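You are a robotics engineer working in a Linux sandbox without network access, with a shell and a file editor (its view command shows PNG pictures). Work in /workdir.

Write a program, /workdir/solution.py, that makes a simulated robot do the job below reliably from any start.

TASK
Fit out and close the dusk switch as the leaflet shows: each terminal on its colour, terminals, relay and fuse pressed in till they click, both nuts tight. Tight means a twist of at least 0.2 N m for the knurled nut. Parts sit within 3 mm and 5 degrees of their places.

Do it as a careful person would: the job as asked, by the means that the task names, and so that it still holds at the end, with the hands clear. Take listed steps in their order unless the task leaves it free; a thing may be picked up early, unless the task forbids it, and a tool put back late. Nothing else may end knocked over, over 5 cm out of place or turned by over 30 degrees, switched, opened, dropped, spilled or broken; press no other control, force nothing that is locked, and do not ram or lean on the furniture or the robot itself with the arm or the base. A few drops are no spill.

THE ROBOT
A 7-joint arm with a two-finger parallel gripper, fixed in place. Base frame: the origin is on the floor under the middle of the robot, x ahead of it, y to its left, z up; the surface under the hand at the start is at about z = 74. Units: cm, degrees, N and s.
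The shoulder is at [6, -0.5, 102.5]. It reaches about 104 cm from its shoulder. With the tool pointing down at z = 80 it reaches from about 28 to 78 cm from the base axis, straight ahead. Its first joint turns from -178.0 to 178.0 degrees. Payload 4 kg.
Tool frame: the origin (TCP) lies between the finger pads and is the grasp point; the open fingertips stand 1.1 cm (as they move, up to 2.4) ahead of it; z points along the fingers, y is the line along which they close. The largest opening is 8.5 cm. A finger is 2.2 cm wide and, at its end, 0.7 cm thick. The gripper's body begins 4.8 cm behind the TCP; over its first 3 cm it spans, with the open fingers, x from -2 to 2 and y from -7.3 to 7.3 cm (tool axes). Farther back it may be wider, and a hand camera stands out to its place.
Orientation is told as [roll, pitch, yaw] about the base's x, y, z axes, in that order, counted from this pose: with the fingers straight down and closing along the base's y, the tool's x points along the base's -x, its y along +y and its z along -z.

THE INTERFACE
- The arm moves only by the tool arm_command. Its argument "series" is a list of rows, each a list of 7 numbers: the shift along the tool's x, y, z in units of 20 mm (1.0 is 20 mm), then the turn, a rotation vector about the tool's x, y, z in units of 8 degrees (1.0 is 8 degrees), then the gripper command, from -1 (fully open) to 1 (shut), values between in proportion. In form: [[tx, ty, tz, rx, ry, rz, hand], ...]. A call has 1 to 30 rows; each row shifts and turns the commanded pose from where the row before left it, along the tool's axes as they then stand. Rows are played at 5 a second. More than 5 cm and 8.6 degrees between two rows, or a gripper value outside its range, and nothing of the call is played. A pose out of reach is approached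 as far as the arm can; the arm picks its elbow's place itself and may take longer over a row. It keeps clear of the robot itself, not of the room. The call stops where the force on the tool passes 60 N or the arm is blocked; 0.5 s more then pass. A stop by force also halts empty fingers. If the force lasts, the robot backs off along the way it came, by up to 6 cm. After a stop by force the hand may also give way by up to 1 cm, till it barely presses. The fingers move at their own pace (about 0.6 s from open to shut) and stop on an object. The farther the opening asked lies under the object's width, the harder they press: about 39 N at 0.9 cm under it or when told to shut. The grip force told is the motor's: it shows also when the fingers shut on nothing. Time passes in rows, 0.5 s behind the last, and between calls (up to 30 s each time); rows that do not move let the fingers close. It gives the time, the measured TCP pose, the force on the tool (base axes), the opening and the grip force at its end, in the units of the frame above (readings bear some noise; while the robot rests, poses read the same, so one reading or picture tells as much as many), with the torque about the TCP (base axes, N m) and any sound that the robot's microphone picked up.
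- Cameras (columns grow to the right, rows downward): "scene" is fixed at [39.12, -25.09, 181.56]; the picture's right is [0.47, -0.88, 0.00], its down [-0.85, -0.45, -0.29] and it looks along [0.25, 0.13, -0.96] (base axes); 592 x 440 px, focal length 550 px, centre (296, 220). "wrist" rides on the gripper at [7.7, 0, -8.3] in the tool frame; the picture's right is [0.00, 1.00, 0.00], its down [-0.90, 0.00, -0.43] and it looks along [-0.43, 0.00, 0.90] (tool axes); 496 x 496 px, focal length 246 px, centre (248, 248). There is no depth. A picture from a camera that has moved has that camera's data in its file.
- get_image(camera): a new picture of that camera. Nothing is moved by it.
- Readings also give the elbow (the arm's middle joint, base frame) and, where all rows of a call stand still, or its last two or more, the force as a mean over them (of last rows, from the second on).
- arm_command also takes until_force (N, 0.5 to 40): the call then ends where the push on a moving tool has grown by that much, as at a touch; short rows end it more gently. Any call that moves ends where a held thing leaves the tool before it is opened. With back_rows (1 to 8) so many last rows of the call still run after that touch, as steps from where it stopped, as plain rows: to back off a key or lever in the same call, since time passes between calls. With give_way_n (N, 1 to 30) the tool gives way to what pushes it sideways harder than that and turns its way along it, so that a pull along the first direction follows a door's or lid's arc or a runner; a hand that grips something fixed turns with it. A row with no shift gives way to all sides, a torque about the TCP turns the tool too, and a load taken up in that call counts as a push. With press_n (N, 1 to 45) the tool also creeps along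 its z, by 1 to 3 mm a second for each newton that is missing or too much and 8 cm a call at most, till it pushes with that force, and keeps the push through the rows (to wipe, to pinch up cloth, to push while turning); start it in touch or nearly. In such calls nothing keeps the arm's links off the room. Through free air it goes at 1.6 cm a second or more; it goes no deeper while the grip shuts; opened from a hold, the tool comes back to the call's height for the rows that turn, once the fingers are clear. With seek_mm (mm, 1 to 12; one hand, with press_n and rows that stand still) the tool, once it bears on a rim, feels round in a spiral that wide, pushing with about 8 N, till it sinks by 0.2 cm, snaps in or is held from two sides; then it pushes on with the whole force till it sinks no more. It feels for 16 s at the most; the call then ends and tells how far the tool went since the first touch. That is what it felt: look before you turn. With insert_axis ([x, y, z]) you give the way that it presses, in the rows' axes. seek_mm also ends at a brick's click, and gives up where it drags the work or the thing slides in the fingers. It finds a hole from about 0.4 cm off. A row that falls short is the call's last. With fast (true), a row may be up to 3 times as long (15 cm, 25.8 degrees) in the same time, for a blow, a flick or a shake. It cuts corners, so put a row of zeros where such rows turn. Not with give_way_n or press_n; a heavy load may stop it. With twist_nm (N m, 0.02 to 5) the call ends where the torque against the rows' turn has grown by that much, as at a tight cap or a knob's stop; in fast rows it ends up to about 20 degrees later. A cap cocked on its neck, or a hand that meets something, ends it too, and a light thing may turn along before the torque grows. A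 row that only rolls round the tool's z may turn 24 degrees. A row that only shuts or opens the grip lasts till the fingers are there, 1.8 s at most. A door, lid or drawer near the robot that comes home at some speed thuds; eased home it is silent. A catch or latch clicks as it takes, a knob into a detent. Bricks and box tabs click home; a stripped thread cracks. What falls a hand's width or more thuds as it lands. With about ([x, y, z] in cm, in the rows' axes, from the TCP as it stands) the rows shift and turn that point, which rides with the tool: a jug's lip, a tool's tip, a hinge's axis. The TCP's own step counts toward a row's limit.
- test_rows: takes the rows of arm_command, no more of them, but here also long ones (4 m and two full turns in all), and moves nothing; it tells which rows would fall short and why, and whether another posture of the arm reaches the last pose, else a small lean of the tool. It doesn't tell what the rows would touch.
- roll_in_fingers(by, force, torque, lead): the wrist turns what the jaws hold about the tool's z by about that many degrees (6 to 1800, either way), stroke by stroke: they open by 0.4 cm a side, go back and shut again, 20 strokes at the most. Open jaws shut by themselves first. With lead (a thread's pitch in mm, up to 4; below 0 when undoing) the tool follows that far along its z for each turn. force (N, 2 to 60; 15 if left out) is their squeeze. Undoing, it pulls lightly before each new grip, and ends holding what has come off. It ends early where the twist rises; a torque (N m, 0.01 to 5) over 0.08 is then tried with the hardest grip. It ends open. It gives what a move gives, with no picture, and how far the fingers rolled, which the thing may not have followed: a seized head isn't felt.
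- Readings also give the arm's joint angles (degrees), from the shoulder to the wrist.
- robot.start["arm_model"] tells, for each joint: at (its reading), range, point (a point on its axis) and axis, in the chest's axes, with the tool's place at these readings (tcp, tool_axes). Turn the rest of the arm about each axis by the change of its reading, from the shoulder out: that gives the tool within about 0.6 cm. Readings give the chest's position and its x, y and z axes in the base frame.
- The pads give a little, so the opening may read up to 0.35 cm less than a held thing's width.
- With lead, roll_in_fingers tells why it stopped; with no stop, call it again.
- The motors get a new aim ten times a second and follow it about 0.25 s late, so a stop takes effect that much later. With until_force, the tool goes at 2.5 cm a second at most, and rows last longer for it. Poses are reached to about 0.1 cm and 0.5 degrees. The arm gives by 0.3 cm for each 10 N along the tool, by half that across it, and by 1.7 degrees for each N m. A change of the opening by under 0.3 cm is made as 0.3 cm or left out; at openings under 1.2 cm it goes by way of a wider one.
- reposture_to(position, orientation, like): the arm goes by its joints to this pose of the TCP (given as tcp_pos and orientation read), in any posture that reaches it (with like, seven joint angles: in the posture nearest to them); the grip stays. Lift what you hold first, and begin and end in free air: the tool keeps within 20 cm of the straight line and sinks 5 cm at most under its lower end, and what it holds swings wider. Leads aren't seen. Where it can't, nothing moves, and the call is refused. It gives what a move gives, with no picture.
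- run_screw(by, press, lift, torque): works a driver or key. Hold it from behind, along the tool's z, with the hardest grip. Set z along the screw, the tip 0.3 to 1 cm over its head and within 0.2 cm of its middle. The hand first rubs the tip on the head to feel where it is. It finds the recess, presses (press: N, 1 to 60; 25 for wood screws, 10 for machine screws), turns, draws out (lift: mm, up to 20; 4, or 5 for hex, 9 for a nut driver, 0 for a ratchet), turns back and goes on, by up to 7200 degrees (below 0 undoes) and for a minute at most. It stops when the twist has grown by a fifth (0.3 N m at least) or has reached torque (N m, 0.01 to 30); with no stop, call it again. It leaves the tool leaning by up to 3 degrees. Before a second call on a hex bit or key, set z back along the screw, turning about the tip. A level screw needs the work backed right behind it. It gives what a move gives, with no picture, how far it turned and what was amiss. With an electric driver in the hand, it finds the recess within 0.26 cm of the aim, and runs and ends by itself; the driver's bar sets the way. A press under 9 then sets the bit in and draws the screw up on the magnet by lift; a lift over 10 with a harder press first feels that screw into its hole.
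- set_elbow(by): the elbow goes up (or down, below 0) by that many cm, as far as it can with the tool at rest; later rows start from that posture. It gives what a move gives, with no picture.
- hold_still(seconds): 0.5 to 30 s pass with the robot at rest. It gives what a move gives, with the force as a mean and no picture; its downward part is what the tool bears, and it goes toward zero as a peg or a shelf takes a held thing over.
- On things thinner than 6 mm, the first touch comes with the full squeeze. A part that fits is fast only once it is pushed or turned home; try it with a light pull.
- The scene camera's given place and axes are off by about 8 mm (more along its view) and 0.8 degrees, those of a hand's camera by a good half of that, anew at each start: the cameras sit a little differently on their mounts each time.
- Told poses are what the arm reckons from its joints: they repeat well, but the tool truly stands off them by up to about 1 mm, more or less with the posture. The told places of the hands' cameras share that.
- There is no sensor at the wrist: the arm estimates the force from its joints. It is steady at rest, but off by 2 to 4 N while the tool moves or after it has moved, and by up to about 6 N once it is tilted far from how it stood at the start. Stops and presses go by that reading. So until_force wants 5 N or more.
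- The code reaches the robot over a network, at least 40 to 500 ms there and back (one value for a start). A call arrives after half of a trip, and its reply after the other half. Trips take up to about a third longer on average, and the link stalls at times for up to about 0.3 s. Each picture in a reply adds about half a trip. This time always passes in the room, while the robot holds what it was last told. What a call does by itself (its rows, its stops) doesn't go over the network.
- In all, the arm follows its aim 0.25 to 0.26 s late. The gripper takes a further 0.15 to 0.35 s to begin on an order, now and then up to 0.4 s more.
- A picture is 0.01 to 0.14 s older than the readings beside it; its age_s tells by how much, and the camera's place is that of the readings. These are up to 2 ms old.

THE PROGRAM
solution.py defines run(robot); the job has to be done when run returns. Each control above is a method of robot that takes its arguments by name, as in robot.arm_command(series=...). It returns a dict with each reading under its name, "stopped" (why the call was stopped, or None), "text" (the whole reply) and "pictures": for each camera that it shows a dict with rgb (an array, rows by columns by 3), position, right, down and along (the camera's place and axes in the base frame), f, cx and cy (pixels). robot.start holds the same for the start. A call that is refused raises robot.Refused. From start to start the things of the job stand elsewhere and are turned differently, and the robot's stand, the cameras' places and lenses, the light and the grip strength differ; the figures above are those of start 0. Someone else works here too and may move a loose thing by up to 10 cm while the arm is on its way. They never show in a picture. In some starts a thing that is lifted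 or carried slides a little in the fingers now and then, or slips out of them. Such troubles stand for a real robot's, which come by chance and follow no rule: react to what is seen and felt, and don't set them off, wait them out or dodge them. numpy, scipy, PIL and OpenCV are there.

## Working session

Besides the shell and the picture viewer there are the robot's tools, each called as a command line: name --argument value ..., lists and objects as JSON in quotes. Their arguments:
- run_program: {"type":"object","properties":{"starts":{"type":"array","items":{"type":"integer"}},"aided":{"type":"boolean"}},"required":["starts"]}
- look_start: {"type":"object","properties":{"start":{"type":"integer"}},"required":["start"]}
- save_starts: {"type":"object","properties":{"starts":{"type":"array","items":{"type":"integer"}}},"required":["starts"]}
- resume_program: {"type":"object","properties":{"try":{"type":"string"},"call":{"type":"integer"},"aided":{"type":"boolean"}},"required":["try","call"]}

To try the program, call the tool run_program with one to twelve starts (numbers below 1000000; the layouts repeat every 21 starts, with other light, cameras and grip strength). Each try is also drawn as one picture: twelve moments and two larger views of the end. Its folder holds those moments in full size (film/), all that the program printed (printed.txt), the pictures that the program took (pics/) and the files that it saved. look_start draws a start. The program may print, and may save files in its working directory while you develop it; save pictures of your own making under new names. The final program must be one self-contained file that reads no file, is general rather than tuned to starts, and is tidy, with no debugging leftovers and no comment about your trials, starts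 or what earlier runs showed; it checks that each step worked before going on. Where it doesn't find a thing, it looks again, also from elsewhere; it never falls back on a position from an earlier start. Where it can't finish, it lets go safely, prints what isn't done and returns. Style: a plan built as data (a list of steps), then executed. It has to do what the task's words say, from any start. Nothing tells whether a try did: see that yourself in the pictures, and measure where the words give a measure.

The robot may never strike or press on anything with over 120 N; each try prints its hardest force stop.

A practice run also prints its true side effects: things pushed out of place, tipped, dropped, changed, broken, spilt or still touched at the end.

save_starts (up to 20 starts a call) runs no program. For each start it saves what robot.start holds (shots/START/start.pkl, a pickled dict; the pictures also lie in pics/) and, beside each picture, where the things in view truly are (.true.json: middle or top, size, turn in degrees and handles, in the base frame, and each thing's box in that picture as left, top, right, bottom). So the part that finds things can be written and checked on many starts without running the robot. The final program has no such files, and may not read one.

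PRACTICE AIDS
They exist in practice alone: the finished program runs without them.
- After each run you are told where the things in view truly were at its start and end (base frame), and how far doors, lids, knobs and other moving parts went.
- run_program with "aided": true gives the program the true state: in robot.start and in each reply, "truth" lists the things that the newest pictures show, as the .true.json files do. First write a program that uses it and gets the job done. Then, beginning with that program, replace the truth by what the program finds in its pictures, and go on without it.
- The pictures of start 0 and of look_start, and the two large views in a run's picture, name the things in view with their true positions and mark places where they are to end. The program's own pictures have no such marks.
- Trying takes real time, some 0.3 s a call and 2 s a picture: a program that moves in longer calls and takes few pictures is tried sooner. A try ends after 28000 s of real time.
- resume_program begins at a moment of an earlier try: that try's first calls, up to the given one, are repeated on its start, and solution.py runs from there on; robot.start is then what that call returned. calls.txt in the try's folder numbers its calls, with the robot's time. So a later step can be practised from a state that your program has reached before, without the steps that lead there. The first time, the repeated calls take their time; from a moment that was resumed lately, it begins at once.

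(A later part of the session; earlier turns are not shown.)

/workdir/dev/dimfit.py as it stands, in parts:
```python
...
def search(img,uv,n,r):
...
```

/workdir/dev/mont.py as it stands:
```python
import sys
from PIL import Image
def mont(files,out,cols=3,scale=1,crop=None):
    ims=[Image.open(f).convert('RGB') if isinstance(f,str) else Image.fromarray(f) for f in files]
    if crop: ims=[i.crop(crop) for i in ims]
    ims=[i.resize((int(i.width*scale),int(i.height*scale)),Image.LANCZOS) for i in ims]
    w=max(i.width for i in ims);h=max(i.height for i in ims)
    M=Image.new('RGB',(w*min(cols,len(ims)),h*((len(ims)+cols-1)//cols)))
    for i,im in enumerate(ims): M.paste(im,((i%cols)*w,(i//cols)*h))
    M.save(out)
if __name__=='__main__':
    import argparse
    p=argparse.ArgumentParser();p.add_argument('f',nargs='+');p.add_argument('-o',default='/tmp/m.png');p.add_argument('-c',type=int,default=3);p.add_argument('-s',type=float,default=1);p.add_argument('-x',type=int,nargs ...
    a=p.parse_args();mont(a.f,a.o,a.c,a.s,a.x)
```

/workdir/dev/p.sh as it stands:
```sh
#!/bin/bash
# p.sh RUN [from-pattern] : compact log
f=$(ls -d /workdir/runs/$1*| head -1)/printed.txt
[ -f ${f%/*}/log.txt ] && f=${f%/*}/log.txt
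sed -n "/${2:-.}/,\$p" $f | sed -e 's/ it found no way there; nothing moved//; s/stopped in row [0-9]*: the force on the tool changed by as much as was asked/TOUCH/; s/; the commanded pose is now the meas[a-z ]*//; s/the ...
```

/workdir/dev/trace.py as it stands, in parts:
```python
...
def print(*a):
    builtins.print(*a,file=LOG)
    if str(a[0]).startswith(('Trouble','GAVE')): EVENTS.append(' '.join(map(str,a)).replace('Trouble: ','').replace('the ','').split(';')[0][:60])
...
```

run_program --starts '[22,23,25,27,28,29,31,33,34,36,38,40]' --aided true

```text
start 22: the program ran to its end; ended at 2809 s after 1089 calls; force stops 0; side effects: none; picture: runs/025_start22/film.png
truly, at the start (base frame, cm): dusk switch case middle [65.9, -2.8, 78.0], turned -158.0 degrees; slide-in grommet middle [59.7, -37.8, 75.9], turned 39.0 degrees; slide-in grommet middle [57.3, -30.8, 75.9], turned 141.0 degrees; sensor lid middle [70.6, -27.7, 77.6], turned -94.0 degrees; rail terminal middle [64.3, 31.6, 75.5], turned 37.0 degrees; rail terminal middle [64.1, 12.8, 75.5], turned 168.0 degrees; rail terminal middle [47.6, 19.0, 74.6], turned 140.0 degrees; plug-in relay middle [48.1, 10.9, 75.5], turned 160.0 degrees; plug-in fuse middle [73.3, 29.8, 75.3], turned -150.0 degrees; knurled nut middle [65.9, -39.7, 75.1], turned 177.0 degrees; knurled nut middle [50.7, -32.4, 75.6], turned 6.0 degrees; electrics board middle [64.0, 21.0, 75.0], turned -90.0 degrees
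truly, at the end (base frame, cm): dusk switch case middle [65.9, -2.8, 78.0], turned -158.0 degrees; slide-in grommet middle [59.6, -5.3, 77.0], turned 22.0 degrees; sensor lid middle [65.9, -2.8, 80.7], turned 22.0 degrees; knurled nut middle [63.8, 2.4, 81.5], turned 118.0 degrees; knurled nut middle [68.0, -8.0, 81.5], turned -66.0 degrees; closing board middle [63.7, -27.7, 74.4], turned -90.0 degrees
fitted 10 calls 1086 clock 2809.0 cpu 83.886162283

start 23: the program ran to its end; ended at 3020 s after 1251 calls; force stops 0; side effects: none; picture: runs/025_start23/film.png
truly, at the start (base frame, cm): dusk switch case middle [66.8, -7.7, 78.0], turned 33.0 degrees; slide-in grommet middle [70.2, -22.1, 74.6], turned -97.0 degrees; slide-in grommet middle [68.0, -30.6, 75.9], turned 153.0 degrees; sensor lid middle [67.7, -45.0, 77.6], turned 117.0 degrees; rail terminal middle [75.6, 26.4, 75.5], turned 31.0 degrees; rail terminal middle [49.9, 12.7, 75.5], turned 90.0 degrees; rail terminal middle [73.4, 9.9, 75.5], turned -15.0 degrees; plug-in relay middle [73.8, 19.7, 76.0], turned 117.0 degrees; plug-in fuse middle [63.9, 18.9, 75.3], turned -173.0 degrees; knurled nut middle [59.0, -30.5, 75.6], turned -72.0 degrees; knurled nut middle [49.5, -22.5, 74.9], turned 138.0 degrees; electrics board middle [63.0, 17.6, 75.0], turned -93.0 degrees
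truly, at the end (base frame, cm): dusk switch case middle [66.6, -7.6, 78.0], turned 34.0 degrees; slide-in grommet middle [61.0, -11.4, 77.0], turned -146.0 degrees; sensor lid middle [66.7, -7.6, 80.7], turned 34.0 degrees; knurled nut middle [63.5, -3.0, 81.5], turned -77.0 degrees; knurled nut middle [69.7, -12.3, 81.5], turned 162.0 degrees; closing board middle [63.3, -33.9, 74.4], turned -97.0 degrees
fitted 10 calls 1250 clock 3020.1 cpu 103.361785953
first nut isn't in its place | first nut isn't in its place

start 25: the program ran to its end; ended at 2317 s after 1095 calls; force stops 0; side effects: none; picture: runs/025_start25/film.png
truly, at the start (base frame, cm): dusk switch case middle [56.6, -1.7, 78.0], turned 91.0 degrees; slide-in grommet middle [51.7, -26.3, 75.9], turned 121.0 degrees; slide-in grommet middle [58.3, -23.8, 75.9], turned -74.0 degrees; sensor lid middle [68.8, -36.3, 77.6], turned -4.0 degrees; rail terminal middle [68.0, 11.0, 75.5], turned -81.0 degrees; rail terminal middle [78.6, 22.2, 75.4], turned -2.0 degrees; rail terminal middle [64.4, 11.8, 75.5], turned -36.0 degrees; plug-in relay middle [74.8, 30.9, 76.0], turned -24.0 degrees; plug-in fuse middle [71.1, 33.1, 74.4], turned -104.0 degrees; knurled nut middle [68.8, -21.4, 75.6], turned -82.0 degrees; knurled nut middle [52.8, -17.1, 75.1], turned -8.0 degrees
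truly, at the end (base frame, cm): dusk switch case middle [56.6, -1.7, 78.0], turned 91.0 degrees; slide-in grommet middle [56.7, -8.4, 77.0], turned 91.0 degrees; sensor lid middle [56.6, -1.7, 80.7], turned 91.0 degrees; knurled nut middle [62.2, -1.6, 81.5], turned 14.0 degrees; knurled nut middle [51.0, -1.8, 81.5], turned -58.0 degrees; closing board middle [64.7, -29.2, 74.4], turned -91.0 degrees
fitted 10 calls 1094 clock 2317.3 cpu 70.879084628

start 27: the program ran to its end; ended at 2406 s after 1080 calls; force stops 1, the hardest at 60 N; side effects: none; picture: runs/025_start27/film.png
truly, at the start (base frame, cm): dusk switch case middle [61.1, -3.7, 78.0], turned 8.0 degrees; slide-in grommet middle [53.6, -21.2, 75.9], turned 153.0 degrees; slide-in grommet middle [42.5, -34.4, 74.6], turned 93.0 degrees; sensor lid middle [59.3, -35.0, 77.6], turned -84.0 degrees; rail terminal middle [71.9, 24.3, 75.3], turned 2.0 degrees; rail terminal middle [54.4, 23.5, 75.5], turned -56.0 degrees; rail terminal middle [47.2, 12.2, 75.5], turned 128.0 degrees; plug-in relay middle [57.0, 29.3, 76.0], turned 32.0 degrees; plug-in fuse middle [55.3, 14.2, 75.3], turned -4.0 degrees; knurled nut middle [68.8, -18.3, 75.6], turned -88.0 degrees; knurled nut middle [46.1, -22.3, 75.6], turned -139.0 degrees; closing board middle [58.8, -29.5, 74.4], turned -88.0 degrees
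truly, at the end (base frame, cm): dusk switch case middle [61.1, -3.7, 78.0], turned 7.0 degrees; slide-in grommet middle [54.4, -4.6, 77.0], turned -172.0 degrees; sensor lid middle [61.1, -3.7, 80.7], turned 7.0 degrees; knurled nut middle [61.8, -9.3, 81.5], turned -45.0 degrees; knurled nut middle [60.4, 1.8, 81.5], turned 156.0 degrees; closing board middle [58.8, -29.5, 74.4], turned -88.0 degrees; electrics board middle [57.3, 21.1, 75.0], turned -88.0 degrees
fitted 10 calls 1079 clock 2406.0 cpu 72.730412251

start 28: the program ran to its end; ended at 2388 s after 1033 calls; force stops 0; side effects: none; picture: runs/025_start28/film.png
truly, at the start (base frame, cm): dusk switch case middle [59.8, -4.9, 78.0], turned 167.0 degrees; slide-in grommet middle [63.6, -40.8, 75.9], turned 37.0 degrees; slide-in grommet middle [44.7, -24.8, 75.9], turned 150.0 degrees; sensor lid middle [63.1, -31.1, 77.6], turned -86.0 degrees; rail terminal middle [46.6, 13.5, 75.5], turned 178.0 degrees; rail terminal middle [54.8, 10.3, 75.5], turned -90.0 degrees; rail terminal middle [51.2, 11.0, 75.5], turned -132.0 degrees; plug-in relay middle [58.1, 16.0, 76.0], turned -170.0 degrees; plug-in fuse middle [66.9, 25.6, 75.3], turned -165.0 degrees; knurled nut middle [57.9, -19.6, 75.2], turned 155.0 degrees; knurled nut middle [45.9, -38.9, 75.6], turned -169.0 degrees; electrics board middle [58.6, 21.3, 75.0], turned -88.0 degrees
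truly, at the end (base frame, cm): dusk switch case middle [59.7, -4.9, 78.0], turned 167.0 degrees; slide-in grommet middle [53.1, -3.3, 77.0], turned 167.0 degrees; sensor lid middle [59.7, -4.9, 80.7], turned -13.0 degrees; knurled nut middle [61.0, 0.6, 81.5], turned 74.0 degrees; knurled nut middle [58.5, -10.3, 81.5], turned 144.0 degrees; closing board middle [58.6, -31.3, 74.4], turned -86.0 degrees
fitted 10 calls 1033 clock 2387.8 cpu 70.554231849

start 29: the program ran to its end; ended at 2351 s after 1047 calls; force stops 0; side effects: none; picture: runs/025_start29/film.png
truly, at the start (base frame, cm): dusk switch case middle [63.2, 0.2, 78.0], turned 158.0 degrees; slide-in grommet middle [51.8, -31.2, 75.9], turned 178.0 degrees; slide-in grommet middle [68.6, -12.8, 75.4], turned 1.0 degrees; sensor lid middle [68.3, -29.7, 77.6], turned 82.0 degrees; rail terminal middle [59.2, 35.1, 75.5], turned 1.0 degrees; rail terminal middle [70.7, 35.1, 75.5], turned 76.0 degrees; rail terminal middle [75.6, 29.1, 75.3], turned -5.0 degrees; plug-in relay middle [71.0, 30.0, 76.0], turned 9.0 degrees; plug-in fuse middle [72.3, 18.7, 75.3], turned -44.0 degrees; knurled nut middle [57.9, -28.6, 75.6], turned -176.0 degrees; knurled nut middle [50.8, -26.5, 75.6], turned -146.0 degrees; closing board middle [64.6, -25.1, 74.4], turned -89.0 degrees
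truly, at the end (base frame, cm): dusk switch case middle [63.2, 0.2, 78.0], turned 158.0 degrees; slide-in grommet middle [56.9, 2.7, 77.0], turned -22.0 degrees; sensor lid middle [63.2, 0.2, 80.7], turned 158.0 degrees; knurled nut middle [61.1, -5.0, 81.5], turned 122.0 degrees; knurled nut middle [65.3, 5.4, 81.5], turned -153.0 degrees; closing board middle [64.6, -25.1, 74.4], turned -89.0 degrees
fitted 10 calls 1047 clock 2350.4 cpu 74.728640229

start 31: the program ran to its end; ended at 2401 s after 1076 calls; force stops 0; side effects: none; picture: runs/025_start31/film.png
truly, at the start (base frame, cm): dusk switch case middle [51.9, -13.1, 78.0], turned 10.0 degrees; slide-in grommet middle [52.5, -46.9, 75.9], turned 33.0 degrees; slide-in grommet middle [43.8, -38.3, 74.6], turned 44.0 degrees; sensor lid middle [62.6, -35.3, 77.6], turned 82.0 degrees; rail terminal middle [58.1, 1.1, 75.5], turned -10.0 degrees; rail terminal middle [71.0, 3.5, 75.5], turned -41.0 degrees; rail terminal middle [50.7, -1.5, 75.1], turned -93.0 degrees; plug-in relay middle [45.8, 1.4, 76.0], turned -59.0 degrees; plug-in fuse middle [66.1, 0.7, 75.3], turned 74.0 degrees; knurled nut middle [46.9, -30.0, 75.6], turned -45.0 degrees; knurled nut middle [44.3, -42.3, 75.1], turned 107.0 degrees; closing board middle [59.4, -39.3, 74.4], turned -93.0 degrees; dusk switch leaflet middle [85.9, -7.4, 87.3], turned -91.0 degrees; electrics board middle [58.9, 10.3, 75.0], turned -93.0 degrees
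truly, at the end (base frame, cm): dusk switch case middle [51.9, -13.1, 78.0], turned 10.0 degrees; slide-in grommet middle [45.2, -14.3, 77.0], turned 10.0 degrees; sensor lid middle [51.9, -13.1, 80.7], turned -170.0 degrees; knurled nut middle [52.9, -18.6, 81.5], turned -13.0 degrees; knurled nut middle [50.9, -7.6, 81.5], turned 30.0 degrees; closing board middle [59.4, -39.3, 74.4], turned -93.0 degrees; electrics board middle [58.9, 10.3, 75.0], turned -93.0 degrees
fitted 10 calls 1070 clock 2401.0 cpu 72.615871354
lid isn't where it was

start 33: the program ran to its end; ended at 2509 s after 1108 calls; force stops 0; side effects: none; picture: runs/025_start33/film.png
truly, at the start (base frame, cm): dusk switch case middle [66.1, -18.7, 78.0], turned -67.0 degrees; slide-in grommet middle [63.6, -41.5, 75.9], turned 23.0 degrees; slide-in grommet middle [62.5, -34.2, 75.9], turned -143.0 degrees; sensor lid middle [75.6, -42.9, 77.6], turned 93.0 degrees; rail terminal middle [58.6, -0.9, 75.5], turned -83.0 degrees; rail terminal middle [83.6, 8.0, 75.1], turned -12.0 degrees; rail terminal middle [54.7, -3.4, 75.5], turned 177.0 degrees; plug-in relay middle [76.7, 11.4, 76.0], turned -5.0 degrees; plug-in fuse middle [73.6, 6.3, 75.3], turned 166.0 degrees; knurled nut middle [57.0, -34.9, 75.6], turned -40.0 degrees; knurled nut middle [55.6, -44.1, 75.6], turned -76.0 degrees; electrics board middle [68.3, 6.4, 75.0], turned -91.0 degrees
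truly, at the end (base frame, cm): dusk switch case middle [66.0, -18.7, 78.0], turned -67.0 degrees; slide-in grommet middle [63.4, -12.5, 77.0], turned -67.0 degrees; sensor lid middle [66.1, -18.7, 80.7], turned -67.0 degrees; knurled nut middle [60.9, -20.9, 81.5], turned -97.0 degrees; knurled nut middle [71.2, -16.5, 81.5], turned -117.0 degrees
fitted 10 calls 1108 clock 2509.2 cpu 76.223437705

start 34: the program ran to its end; ended at 2969 s after 1252 calls; force stops 0; side effects: none; picture: runs/025_start34/film.png
truly, at the start (base frame, cm): dusk switch case middle [63.3, 0.2, 78.0], turned 42.0 degrees; slide-in grommet middle [69.5, -17.1, 75.9], turned -36.0 degrees; slide-in grommet middle [61.0, -20.4, 75.9], turned -149.0 degrees; sensor lid middle [62.9, -32.2, 77.6], turned -179.0 degrees; rail terminal middle [52.9, 14.4, 75.3], turned -92.0 degrees; rail terminal middle [74.6, 30.5, 75.5], turned -21.0 degrees; rail terminal middle [49.2, 15.8, 75.5], turned -102.0 degrees; plug-in relay middle [65.9, 25.5, 76.0], turned 20.0 degrees; plug-in fuse middle [73.8, 20.6, 75.3], turned 83.0 degrees; knurled nut middle [50.0, -31.7, 75.6], turned -23.0 degrees; knurled nut middle [49.7, -21.4, 75.6], turned 163.0 degrees; electrics board middle [61.1, 25.8, 75.0], turned -92.0 degrees
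truly, at the end (base frame, cm): dusk switch case middle [63.3, 0.2, 78.0], turned 42.0 degrees; slide-in grommet middle [58.3, -4.4, 77.0], turned -138.0 degrees; sensor lid middle [63.3, 0.2, 80.7], turned -138.0 degrees; knurled nut middle [59.5, 4.4, 81.5], turned -93.0 degrees; knurled nut middle [67.0, -4.0, 81.5], turned 165.0 degrees; closing board middle [61.7, -27.5, 74.4], turned -88.0 degrees
fitted 10 calls 1251 clock 2968.5 cpu 116.520522972
black terminal isn't held as it should be | black terminal isn't held as it should be

start 36: the program ran to its end; ended at 2365 s after 1072 calls; force stops 0; side effects: none; picture: runs/025_start36/film.png
truly, at the start (base frame, cm): dusk switch case middle [67.9, -5.9, 78.0], turned -22.0 degrees; slide-in grommet middle [49.7, -37.3, 75.9], turned 165.0 degrees; slide-in grommet middle [50.5, -22.1, 75.0], turned 90.0 degrees; sensor lid middle [69.9, -43.8, 77.6], turned 140.0 degrees; rail terminal middle [77.6, 9.8, 75.5], turned 12.0 degrees; rail terminal middle [62.8, 28.1, 75.1], turned 102.0 degrees; rail terminal middle [52.7, 5.7, 75.5], turned -74.0 degrees; plug-in relay middle [58.3, 6.4, 76.0], turned 170.0 degrees; plug-in fuse middle [77.0, 14.6, 75.3], turned -58.0 degrees; knurled nut middle [74.0, -26.4, 75.6], turned -47.0 degrees; knurled nut middle [58.7, -25.5, 75.6], turned 148.0 degrees; closing board middle [62.3, -35.2, 74.4], turned -94.0 degrees
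truly, at the end (base frame, cm): dusk switch case middle [67.9, -5.9, 78.0], turned -22.0 degrees; slide-in grommet middle [61.6, -3.3, 77.0], turned 158.0 degrees; sensor lid middle [67.9, -5.9, 80.7], turned -23.0 degrees; knurled nut middle [65.7, -11.1, 81.5], turned -83.0 degrees; knurled nut middle [70.0, -0.7, 81.5], turned 88.0 degrees; closing board middle [62.3, -35.2, 74.4], turned -94.0 degrees; electrics board middle [64.0, 16.1, 75.0], turned -90.0 degrees
fitted 10 calls 1071 clock 2364.7 cpu 73.691227793

start 38: the program ran to its end; ended at 3259 s after 1471 calls; force stops 0; side effects: none; picture: runs/025_start38/film.png
truly, at the start (base frame, cm): dusk switch case middle [55.6, -7.5, 78.0], turned 25.0 degrees; slide-in grommet middle [43.2, -36.3, 74.6], turned -98.0 degrees; slide-in grommet middle [52.8, -23.3, 75.9], turned -114.0 degrees; sensor lid middle [63.9, -31.7, 77.6], turned 77.0 degrees; rail terminal middle [55.6, 27.6, 75.5], turned 107.0 degrees; rail terminal middle [58.7, 13.4, 75.5], turned 22.0 degrees; rail terminal middle [62.2, 27.5, 75.5], turned -147.0 degrees; plug-in relay middle [68.6, 25.9, 76.0], turned 104.0 degrees; plug-in fuse middle [67.4, 10.8, 75.3], turned 168.0 degrees; knurled nut middle [65.5, -44.4, 75.6], turned 8.0 degrees; knurled nut middle [49.0, -30.2, 75.6], turned -148.0 degrees; electrics board middle [58.6, 18.4, 75.0], turned -84.0 degrees
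truly, at the end (base frame, cm): dusk switch case middle [55.6, -7.5, 78.0], turned 25.0 degrees; slide-in grommet middle [49.4, -10.4, 77.0], turned -156.0 degrees; sensor lid middle [55.5, -7.5, 80.7], turned -155.0 degrees; knurled nut middle [53.2, -2.4, 81.5], turned 151.0 degrees; knurled nut middle [57.9, -12.6, 81.5], turned -157.0 degrees; closing board middle [59.0, -34.0, 74.4], turned -90.0 degrees
fitted 10 calls 1471 clock 3259.3 cpu 100.134764877
arm didn't arrive: held thing left tool | arm didn't arrive: held thing left tool | arm didn't arrive: held thing left tool | arm didn't arrive: held thing left tool | arm didn't arrive: held thing left tool | fuse isn't held as it should be | first nut isn't held as it should be

start 40: the program ran to its end; ended at 2663 s after 1187 calls; force stops 0; side effects: none; picture: runs/025_start40/film.png
truly, at the start (base frame, cm): dusk switch case middle [59.2, -32.4, 78.0], turned -105.0 degrees; slide-in grommet middle [60.4, -53.6, 75.9], turned 82.0 degrees; slide-in grommet middle [49.4, -51.1, 75.9], turned -50.0 degrees; sensor lid middle [67.2, -67.1, 77.6], turned 69.0 degrees; rail terminal middle [72.5, -4.4, 75.5], turned -178.0 degrees; rail terminal middle [65.4, -9.8, 75.5], turned -166.0 degrees; rail terminal middle [49.6, -19.1, 74.6], turned -37.0 degrees; plug-in relay middle [65.2, -1.7, 76.0], turned 148.0 degrees; plug-in fuse middle [76.2, 0.2, 75.3], turned 168.0 degrees; knurled nut middle [73.9, -48.2, 75.6], turned -2.0 degrees; knurled nut middle [57.9, -48.1, 75.6], turned 34.0 degrees; electrics board middle [63.5, -8.2, 75.0], turned -97.0 degrees
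truly, at the end (base frame, cm): dusk switch case middle [59.2, -32.4, 78.0], turned -105.0 degrees; slide-in grommet middle [57.5, -39.0, 77.0], turned 74.0 degrees; slide-in grommet middle [61.1, -25.9, 77.0], turned -105.0 degrees; sensor lid middle [59.3, -32.4, 80.7], turned 74.0 degrees; knurled nut middle [64.6, -33.9, 81.5], turned 40.0 degrees; knurled nut middle [53.8, -30.9, 81.5], turned 32.0 degrees; electrics board middle [63.5, -8.2, 75.0], turned -97.0 degrees
fitted 10 calls 1186 clock 2662.7 cpu 81.10373829
second grommet isn't in its place | second grommet isn't in its place
```

```bash
cd /workdir; W=190 dev/p.sh 025_start23 "== lid" | head -75; echo; grep -B14 -A8 "passed its limit" runs/025_start27/log.txt | sed -e 's/  */ /g; s/\[ /[/g; s/ \]/]/g' | cut -c1-230
```

```text
== lid #1019 clock 2021 cpu 94
#1040 inspect first nut m1.02/2 d[-0.01 -0. 0.02] lean0.0 true[-0.04 0.02 -0.01] tilt0
plan first nut at[59.04 -30.52 75.86] lean0 w2.6/3.8/3.8 tilt 0>0 goal[63.88 -3.04 81.71] lean0 FINAL 0s
#1051 sight first nut d[0.04 0.01 0.] ry-0.3 e0.65 true[-0.03 -0. 0.03] tilt0/0
#1054 sight first nut d[-0.02 0.01 -0.] ry0.1 e0.55 true[0.01 0.03 -0.01] tilt0/0 host d[-0. -0.01 0.] 0.0 e0.75
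#1057 sight first nut d[0.01 -0.01 0.] ry0.1 e0.63 true[0.01 -0.03 0.01] tilt0/0 host d[0.02 0.02 -0.] -0.0 e0.72
#1063 sight first nut d[0.03 0. 0.] ry0.0 e0.69 true[-0.01 0.02 0.06] tilt0/0 host d[-0.05 -0. 0.] -0.0 e0.73
#1069 sight first nut d[-0.02 -0.01 -0.] ry0.3 e0.66 true[-0.03 0.02 0.05] tilt0/0 host d[0.04 0. 0.] 0.1 e0.69
 goal tool [63.93 -2.99 83.59]
 #1074 arm_ {'until_force': 8} [63.88 -3. 84.69] F [-1. 1. 2.] w 2.54 TOUCH
 #1075 arm_ {'press_n': 12, 'seek_mm': 3} [63.53 -3. 84.17] F [4. 2. 8.] w 2.54 went: [-0.31, -0.01, -0.06]
 #1076 roll {'by': 1800, 'force': 15, 'torque': 0.35, 'lead': 1.0} [63.51 -3.01 83.99] F [0. 0. 2.] w 3.82 fingers rolled: 770.0 / strokes: 5
 #1077 roll {'by': 1800, 'force': 15, 'torque': 0.35, 'lead': 1.0} [63.52 -3. 83.83] F [-0. 1. 3.] w 3.82 fingers rolled: 890.0 / strokes: 6
 #1078 roll {'by': 1800, 'force': 15, 'torque': 0.35, 'lead': 1.0} [63.53 -3. 83.78] F [-0. 0. 2.] w 3.82 fingers rolled: 510.0 / strokes: 5 / stopped: the twist at the wrist rose to the tor
 #1079 roll {'by': 1800, 'force': 15, 'torque': 0.35, 'lead': 1.0} [63.52 -3.01 83.79] F [0. -0. 3.] w 3.82 fingers rolled: 1.0 / strokes: 2 / stopped: the twist at the wrist rose to the tor
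 #1080 arm_ [63.52 -3.01 83.79] F [0. -0. 3.] w 3.82 
 #1081 arm_ [63.51 -2.95 89.39] F [-1. 0. 1.] w 3.82 
#1087 inspect first nut m0.94/2 d[0.13 0.05 -0.14] lean0.0 incase[-0.24 5.82 7.81] yaw-9.0 true[-0.06 -0.02 -0.03] tilt0
Trouble: the first nut isn't in its place
#1101 round: case support 0.81 [0.19 0.99] missing []
#1107 inspect first nut m0.94/2 d[0.01 -0.01 -0.04] lean0.0 incase[-0.24 5.8 7.77] yaw-9.0 true[-0.07 -0.01 0.01] tilt0
 #1119 roll {'by': 1800, 'force': 15, 'torque': 0.35, 'lead': 1.0} [63.59 -3.01 83.51] F [0. -2. 2.] w 3.82 fingers rolled: 1.0 / strokes: 2 / stopped: the twist at the wrist rose to the tor
 #1120 roll {'by': 1800, 'force': 15, 'torque': 0.35, 'lead': 1.0} [63.59 -3.01 83.51] F [-0. 0. 3.] w 3.82 fingers rolled: 1.0 / strokes: 2 / stopped: the twist at the wrist rose to the tor
 #1121 arm_ [63.59 -3.01 83.51] F [-0. -0. 3.] w 3.82 
 #1122 arm_ [63.64 -2.95 89.06] F [0. 1. 0.] w 3.82 
#1128 inspect first nut m0.96/2 d[-0.02 0.05 0.03] lean0.0 incase[-0.21 5.83 7.8] yaw163.7 true[-0.08 -0.04 -0.01] tilt0
Trouble: the first nut isn't in its place
#1142 round: case support 0.65 [0.01 0.06] missing []
#1149 inspect first nut m0.93/2 d[-0.01 -0.01 0.] lean0.0 incase[0.02 5.63 7.8] yaw162.7 true[-0.07 -0.04 -0.02] tilt0
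 #1160 roll {'by': 1800, 'force': 15, 'torque': 0.35, 'lead': 1.0} [63.61 -3.02 83.56] F [0. 1. 1.] w 3.82 fingers rolled: 1.0 / strokes: 2 / stopped: the twist at the wrist rose to the torq
 #1161 roll {'by': 1800, 'force': 15, 'torque': 0.35, 'lead': 1.0} [63.61 -2.99 83.6] F [-1. 0. 2.] w 3.82 fingers rolled: 1.0 / strokes: 2 / stopped: the twist at the wrist rose to the torq
 #1162 arm_ [63.61 -2.99 83.6] F [-1. 0. 2.] w 3.82 
 #1163 arm_ [63.62 -2.95 89.15] F [-1. 1. 1.] w 3.82 
#1169 inspect first nut m0.98/2 d[-0.01 0.03 -0.05] lean0.0 incase[0. 5.64 7.78] yaw156.4 true[-0.05 -0.03 0.01] tilt0
== first nut #1169 clock 2627 cpu 101
#1190 inspect second nut m1.10/2 d[-0.01 -0.02 -0.] lean18.6 true[-0.09 0.01 0.03] tilt17
plan second nut at[49.51 -22.49 75.11] lean19 w2.6/3.8/3.8 tilt 19>0 goal[69.84 -12.28 81.71] lean0 FINAL 0s
#1201 sight second nut d[0.03 -0. 0.] ry0.9 e0.72 true[-0.07 0.03 0.09] tilt17/18
#1205 sight second nut d[0.02 0. 0.] ry0.9 e0.69 true[-0.02 0.02 0.05] tilt1/1 host d[-0.02 -0.03 0.] -0.1 e0.67
#1209 sight second nut d[-0.02 -0.01 -0.] ry0.5 e0.65 true[-0.03 -0.01 0.13] tilt1/0 host d[-0.01 0.03 -0.] 0.2 e0.71
#1213 sight second nut d[0. -0.01 0.] ry0.1 e0.67 true[-0.03 0.07 0.05] tilt2/0 host d[0.02 -0. -0.] 0.0 e0.75
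 goal tool [69.79 -12.31 83.67]
 #1218 arm_ {'until_force': 8} [69.72 -12.34 84.27] F [-0. 2. 3.] w 2.57 TOUCH
 #1219 roll {'by': 1800, 'force': 15, 'torque': 0.35, 'lead': 1.0} [69.64 -12.37 84.17] F [-1. 0. 4.] w 3.82 fingers rolled: 750.0 / strokes: 5
 #1220 roll {'by': 1800, 'force': 15, 'torque': 0.35, 'lead': 1.0} [69.71 -12.36 84.04] F [-1. -0. 4.] w 3.82 fingers rolled: 730.0 / strokes: 5
 #1221 roll {'by': 1800, 'force': 15, 'torque': 0.35, 'lead': 1.0} [69.69 -12.36 83.92] F [0. 1. 2.] w 3.82 fingers rolled: 596.0 / strokes: 6
 #1222 roll {'by': 1800, 'force': 15, 'torque': 0.35, 'lead': 1.0} [69.67 -12.33 83.94] F [-0. 1. 1.] w 3.82 fingers rolled: 60.0 / strokes: 2 / stopped: the twist at the wrist rose to the t
 #1223 roll {'by': 1800, 'force': 15, 'torque': 0.35, 'lead': 1.0} [69.7 -12.35 83.94] F [1. 1. 2.] w 3.82 fingers rolled: 1.0 / strokes: 2 / stopped: the twist at the wrist rose to the torq
 #1224 arm_ [69.7 -12.35 83.94] F [1. 1. 2.] w 3.82 
 #1225 arm_ [69.59 -12.42 89.48] F [-1. 1. 2.] w 3.82 
#1232 inspect second nut m0.85/2 d[0.08 0.05 -0.22] lean0.0 incase[-0.01 -5.62 7.79] yaw-54.8 true[-0.14 -0.01 -0.01] tilt0
== second nut #1232 clock 2966 cpu 103

 #689 arm_ {'press_n': 14} [64.61 -6.31 80.9] F [-7. 3. 14.] w 2.87 
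 #690 arm_ {'press_n': 20} [64.61 -6.35 80.86] F [-9. 3. 20.] w 2.87 
 #691 arm_ {'press_n': 25} [64.61 -6.37 80.83] F [-11. 3. 24.] w 2.87 
 #692 arm_ {'press_n': 30} [64.62 -6.38 80.51] F [-10. 1. 28.] w 2.87 
 #693 arm_ {'press_n': 2} [64.64 -6.37 80.52] F [-3. 2. 2.] w 2.87 
 #694 arm_ [64.64 -6.36 80.52] F [1. -0. -0.] w 4.09 
 #695 arm_ [64.86 -6.6 86.1] F [1. 1. -0.] w 4.09 
 #696 repo [64.3 -5.45 87.44] F [0. 0. -0.] w 4.09 
 #697 arm_ [64.3 -5.46 87.44] F [0. 0. -0.] w 0.0 
 #698 arm_ [64.38 -5.5 82.82] F [-1. 0. 1.] w 0.0 
 #699 arm_ [64.28 -5.46 82.78] F [-1. 1. -0.] w 0.0 
 #700 arm_ [64.3 -5.52 82.82] F [-1. 1. -0.] w 0.0 
 #701 arm_ {'until_force': 8} [64.29 -5.46 81.85] F [0. 1. -0.] w 0.0 stopped in row 9: the force on the tool changed by as much as was asked
 #702 arm_ {'press_n': 16} [64.28 -5.47 81.8] F [-5. 1. 18.] w 0.0 
 #703 arm_ {'press_n': 26} [64.29 -5.47 81.39] F [-1. -0. 1.] w 0.0 heard: snap / stopped in row 3: the force on the tool passed its limit at 60 N (the readings are from after the stop); the commanded pose is now the measured one
 #704 arm_ {'press_n': 2} [64.52 -5.52 81.4] F [-2. 1. 3.] w 0.0 
 #705 arm_ [64.49 -5.5 87.35] F [-1. 1. -1.] w 0.0 
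 #706 arm_ [64.49 -5.5 87.34] F [-1. 1. -1.] w 3.99 
== fuse #706 clock 1350 cpu 57
#727 inspect first grommet m1.13/2 d[0. -0.01 0.01] lean90.0 true[0. 0.02 -0.15] tilt90
plan first grommet at[42.5 -34.42 74.75] lean90 w2.4/3.6/3.6 tilt 50>40 goal[42. -9.63 74.98] lean0 1s
#742 sight first grommet d[-0.09 -0. -0.] ry0.9 e0.84 true[0.1 -0.01 0.] tilt90/91
 REFUSED reposture_to it found no way there; nothing moved from [-95. 51. -31. 115. -66. 30. 146.] [41. -35. 83.] to [-46. 32. 1. 109. -36. 69. -33.] [40. -11. 90.]
```

```bash
cd /workdir; grep -B5 -A4 "isn't held" runs/025_start34/log.txt | sed -e 's/  */ /g; s/\[ /[/g; s/ \]/]/g' | cut -c1-200; echo; W=190 dev/p.sh 025_start40 "== first grommet" | sed '/== second grommet/q'
```

```text
#149 sight black terminal d[-0.02 -0.02 0.] ry0.3 e0.90 true[0.05 0.11 0.] tilt0/0
#163 inspect black terminal m1.12/2 d[0. 0.11 0.04] lean0.0 true[0.03 -0.05 -0.08] tilt0
plan black terminal at[44.97 5.95 75.58] lean0 w1.2/2.4/2.4 tilt 0>0 goal[61.69 -1.17 77.14] lean0 FINAL 0s
 #172 arm_ [45.02 5.93 83.65] F [-2. -1. 0.] w 0.15 stopped in row 6: the held thing left the tool
 hold 0.15 1.1999999999999993 0.1
Trouble: the black terminal isn't held as it should be
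#186 round: case support 0.87 [0.02 0.23] missing ['black terminal']
#195 identify black [40. 6. 75.7] black terminal lean90 true[-0.02 0.02 -0.03] tilt90
#201 inspect black terminal m1.10/2 d[0. -0.02 0.01] lean90.0 true[-0.02 0.04 -0.04] tilt90
plan black terminal at[40.22 6.16 75.34] lean90 w1.2/2.4/2.4 tilt 0>0 goal[39. -27.17 75.3] lean90 0s
--
#248 sight black terminal d[0.07 -0. 0.] ry0.1 e0.68 true[-0.05 -0.03 -0.09] tilt2/0
#260 inspect black terminal m1.11/2 d[-0.02 0.02 0.01] lean0.0 true[0.01 -0.08 -0.06] tilt0
plan black terminal at[44.99 -6.12 75.56] lean0 w1.2/2.4/2.4 tilt 0>0 goal[61.69 -1.17 77.14] lean0 FINAL 0s
 #270 arm_ [44.94 -6.13 83.62] F [-1. 0. 0.] w 0.15 stopped in row 5: the held thing left the tool
 hold 0.15 1.1999999999999993 0.0
Trouble: the black terminal isn't held as it should be
#284 round: case support 0.85 [0.04 0.39] missing ['black terminal']
#293 identify black [72.8 20. 76.5] no
#306 identify black [55.6 -29.6 74.9] no
#333 round: case support 0.88 [0.07 0.32] missing ['black terminal']

== first grommet #789 clock 1500 cpu 62
#809 inspect second grommet m1.02/2 d[0.02 -0.04 -0.02] lean0.0 true[-0.03 0.03 0.16] tilt0
plan second grommet at[49.43 -51.13 75.74] lean0 w1.3/2.5/1.7 tilt 0>0 goal[60.93 -25.82 76.77] lean0 FINAL 1s
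#823 sight second grommet d[-0.02 0.02 0.] ry-0.3 e0.70 true[0.02 0.01 0.19] tilt0/0
#826 sight second grommet d[-0.01 0.03 -0.] ry-0.1 e0.72 true[0.05 0.07 0.22] tilt0/0 host d[0.04 -0.07 -0.02] -0.1 e0.87
#829 sight second grommet d[0.03 -0.01 0.] ry-0.0 e0.73 true[0.05 0.06 0.19] tilt1/0 host d[0.01 0.02 -0.01] -0.0 e0.88
#835 sight second grommet d[-0.04 0.02 -0.] ry-0.1 e0.68 true[0.03 0.02 0.19] tilt1/0 host d[-0.02 -0.01 0.02] -0.0 e0.84
 goal tool [61. -25.81 78.42]
 #840 arm_ {'until_force': 8} [61.01 -25.81 79.86] F [0. 0. -2.] w 1.26 TOUCH
 #841 arm_ {'press_n': 10} [60.99 -25.82 78.49] F [-6. 1. 10.] w 1.26 
 #842 arm_ {'press_n': 2} [61. -25.82 78.49] F [-3. -0. 2.] w 1.26 
 #843 arm_ [61.02 -25.82 78.39] F [-1. -0. -1.] w 1.7 
 #844 arm_ [60.98 -25.77 83.97] F [-2. 2. -0.] w 1.7 
#850 inspect second grommet m0.92/2 d[0.13 0.05 0.15] lean0.0 incase[-6.87 0.12 3.17] yaw0.0 true[-0.01 0.05 0.02] tilt0
Trouble: the second grommet isn't in its place
#861 round: case support 0.83 [0.13 0.06] missing []
#867 inspect second grommet m0.91/2 d[-0.02 0.02 0.01] lean0.0 incase[-6.89 0.1 3.19] yaw-0.2 true[0.01 0.03 0.] tilt0
#888 inspect second grommet m0.92/2 d[0.03 0.01 0.05] lean0.0 incase[-6.87 0.11 3.18] yaw-0.3 true[-0. -0.04 0.01] tilt0
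Trouble: the second grommet isn't in its place
#899 round: case support 0.82 [0.12 0.09] missing []
#905 inspect second grommet m0.92/2 d[0. 0. 0.01] lean0.0 incase[-6.87 0.11 3.19] yaw-0.2 true[-0. -0.05 0.] tilt0
#925 inspect second grommet m0.94/2 d[0. 0. 0.03] lean0.0 incase[-6.85 0.11 3.16] yaw-0.2 true[0.01 -0.03 0.03] tilt0
== second grommet #925 clock 1771 cpu 73
```

```bash
cd /workdir; grep -h "inspect.*grommet.*incase\[ *-\?6\.[6-9]" runs/02[145]_start*/log.txt | sed -e 's/  */ /g; s/\[ /[/g; s/ \]/]/g' | python3 -c "
import sys,re
r=[]
for l in sys.stdin:
    a=re.search(r'incase\[(.*?)\].*true\[(.*?)\]',l)
    if a: p=list(map(float,a[1].split())); t=list(map(float,a[2].split())); r.append((round(p[2]+t[2],2),p[2]))
print(sorted(r))"; sed -n 866,895p runs/025_start40/calls.txt; python3 dev/mont.py runs/025_start40/in_0850.png runs/025_start40/in_0925.png runs/025_start40/in_0775.png -c 1 -s 1.6 2>/dev/null || python3 dev/mont.py runs/025_start40/in_0850.png runs/025_start40/in_0925.png -c 1 -s 1.6; W=190 dev/p.sh 025_start40 "== second grommet" | sed '/== lid/q'
```

```text
[(2.9, 2.99), (2.94, 2.99), (2.95, 2.98), (2.95, 3.03), (2.97, 2.98), (2.97, 2.99), (2.97, 3.02), (2.97, 3.02), (2.97, 3.05), (2.98, 2.97), (2.98, 2.97), (2.98, 2.98), (2.98, 3.01), (2.98, 3.04), (2.98, 3.04), (2.98, 3.05), (2.98, 3.07), (2.98, 3.1), (2.99, 2.99), (2.99, 2.99), (2.99, 3.02), (3.0, 3.0), (3.0, 3.02), (3.0, 3.02), (3.0, 3.03), (3.0, 3.03), (3.0, 3.04), (3.0, 3.06), (3.01, 2.96), (3.01, 2.98), (3.01, 3.02), (3.01, 3.02), (3.01, 3.04), (3.01, 3.05), (3.01, 3.07), (3.02, 3.02), (3.02, 3.03), (3.03, 3.01), (3.03, 3.06), (3.03, 3.06), (3.03, 3.08), (3.04, 2.97), (3.04, 3.02), (3.04, 3.03), (3.04, 3.04), (3.04, 3.05), (3.04, 3.06), (3.04, 3.07), (3.05, 3.02), (3.05, 3.05), (3.05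, 3.05), (3.05, 3.07), (3.06, 2.98), (3.06, 3.04), (3.06, 3.04), (3.07, 3.02), (3.07, 3.05), (3.1, 3.03), (3.12, 3.03), (3.18, 3.12), (3.19, 3.16), (3.19, 3.17), (3.19, 3.18), (3.19, 3.19), (3.19, 3.19)]
866 1646.5 s arm_command
867 1646.7 s get_image
868 1653.7 s reposture_to
869 1655.5 s arm_command
870 1656.6 s arm_command
871 1657.5 s arm_command
872 1658.4 s arm_command
873 1658.6 s get_image
874 1661.5 s arm_command
875 1662.4 s arm_command
876 1664.3 s arm_command
877 1667.0 s arm_command
878 1669.7 s arm_command
879 1672.4 s arm_command
880 1674.1 s arm_command
881 1675.8 s arm_command
882 1677.7 s arm_command
883 1684.6 s reposture_to
884 1685.5 s arm_command
885 1685.7 s get_image
886 1688.7 s reposture_to
887 1689.6 s arm_command
888 1689.8 s get_image
889 1692.7 s arm_command
890 1694.6 s arm_command
891 1696.8 s reposture_to
892 1697.7 s arm_command
893 1697.9 s get_image
894 1707.7 s reposture_to
895 1708.6 s arm_command
== second grommet #925 clock 1771 cpu 73
#945 inspect lid m1.15/2 d[0.01 0.06 0.05] lean0.0 true[0.01 0.05 0.11] tilt0
plan lid at[67.19 -67.15 74.79] lean0 w3.2/4.4/4.4 tilt 45>45 goal[36. -31.86 74.] lean0 0s
#957 sight lid d[-0.05 -0.02 0.04] ry0.2 e0.62 true[-0.03 0.13 0.15] tilt0/0
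#962 sight lid d[0. 0.03 0.01] ry-0.1 e0.64 true[0.13 0.12 0.11] tilt0/0
#975 inspect lid m1.14/2 d[0.07 0.03 -0.1] lean0.0 true[0.03 0.11 0.14] tilt0
plan lid at[36.07 -31.91 73.86] lean0 w3.2/4.4/4.4 tilt 0>0 goal[59.18 -32.45 77.81] lean0 FINAL 0s
#989 sight lid d[-0. -0.01 0.01] ry-0.3 e0.67 true[-0.01 -0.03 0.17] tilt0/0
#993 sight lid d[0.02 0.03 0.02] ry0.5 e0.73 true[0.05 -0.07 0.24] tilt0/1 host d[0.05 0.1 0.] -0.1 e0.81
#996 sight lid d[0. 0.01 0.01] ry-0.1 e0.79 true[-0.01 0. 0.23] tilt1/0 host d[-0. 0.02 0.] 0.1 e0.81
#1001 sight lid d[-0.04 -0.03 -0.01] ry0.0 e0.78 true[-0.03 -0.01 0.24] tilt0/0 host d[-0.01 0.02 0.] 0.0 e0.82
 goal tool [59.26 -32.28 83.23]
 #1003 arm_ {'until_force': 8} [59.28 -32.3 83.24] F [1. 1. -2.] w 3.15 
 #1004 arm_ [59.28 -32.29 83.24] F [1. 1. -1.] w 4.48 
 #1005 arm_ [59.26 -32.31 88.8] F [0. -2. -3.] w 4.48 
#1011 inspect lid m0.94/2 d[0.04 -0.09 0.05] lean0.0 incase[0.09 0.1 4.06] yaw179.6 true[0.01 0.01 0.12] tilt0
== lid #1011 clock 1939 cpu 76
```

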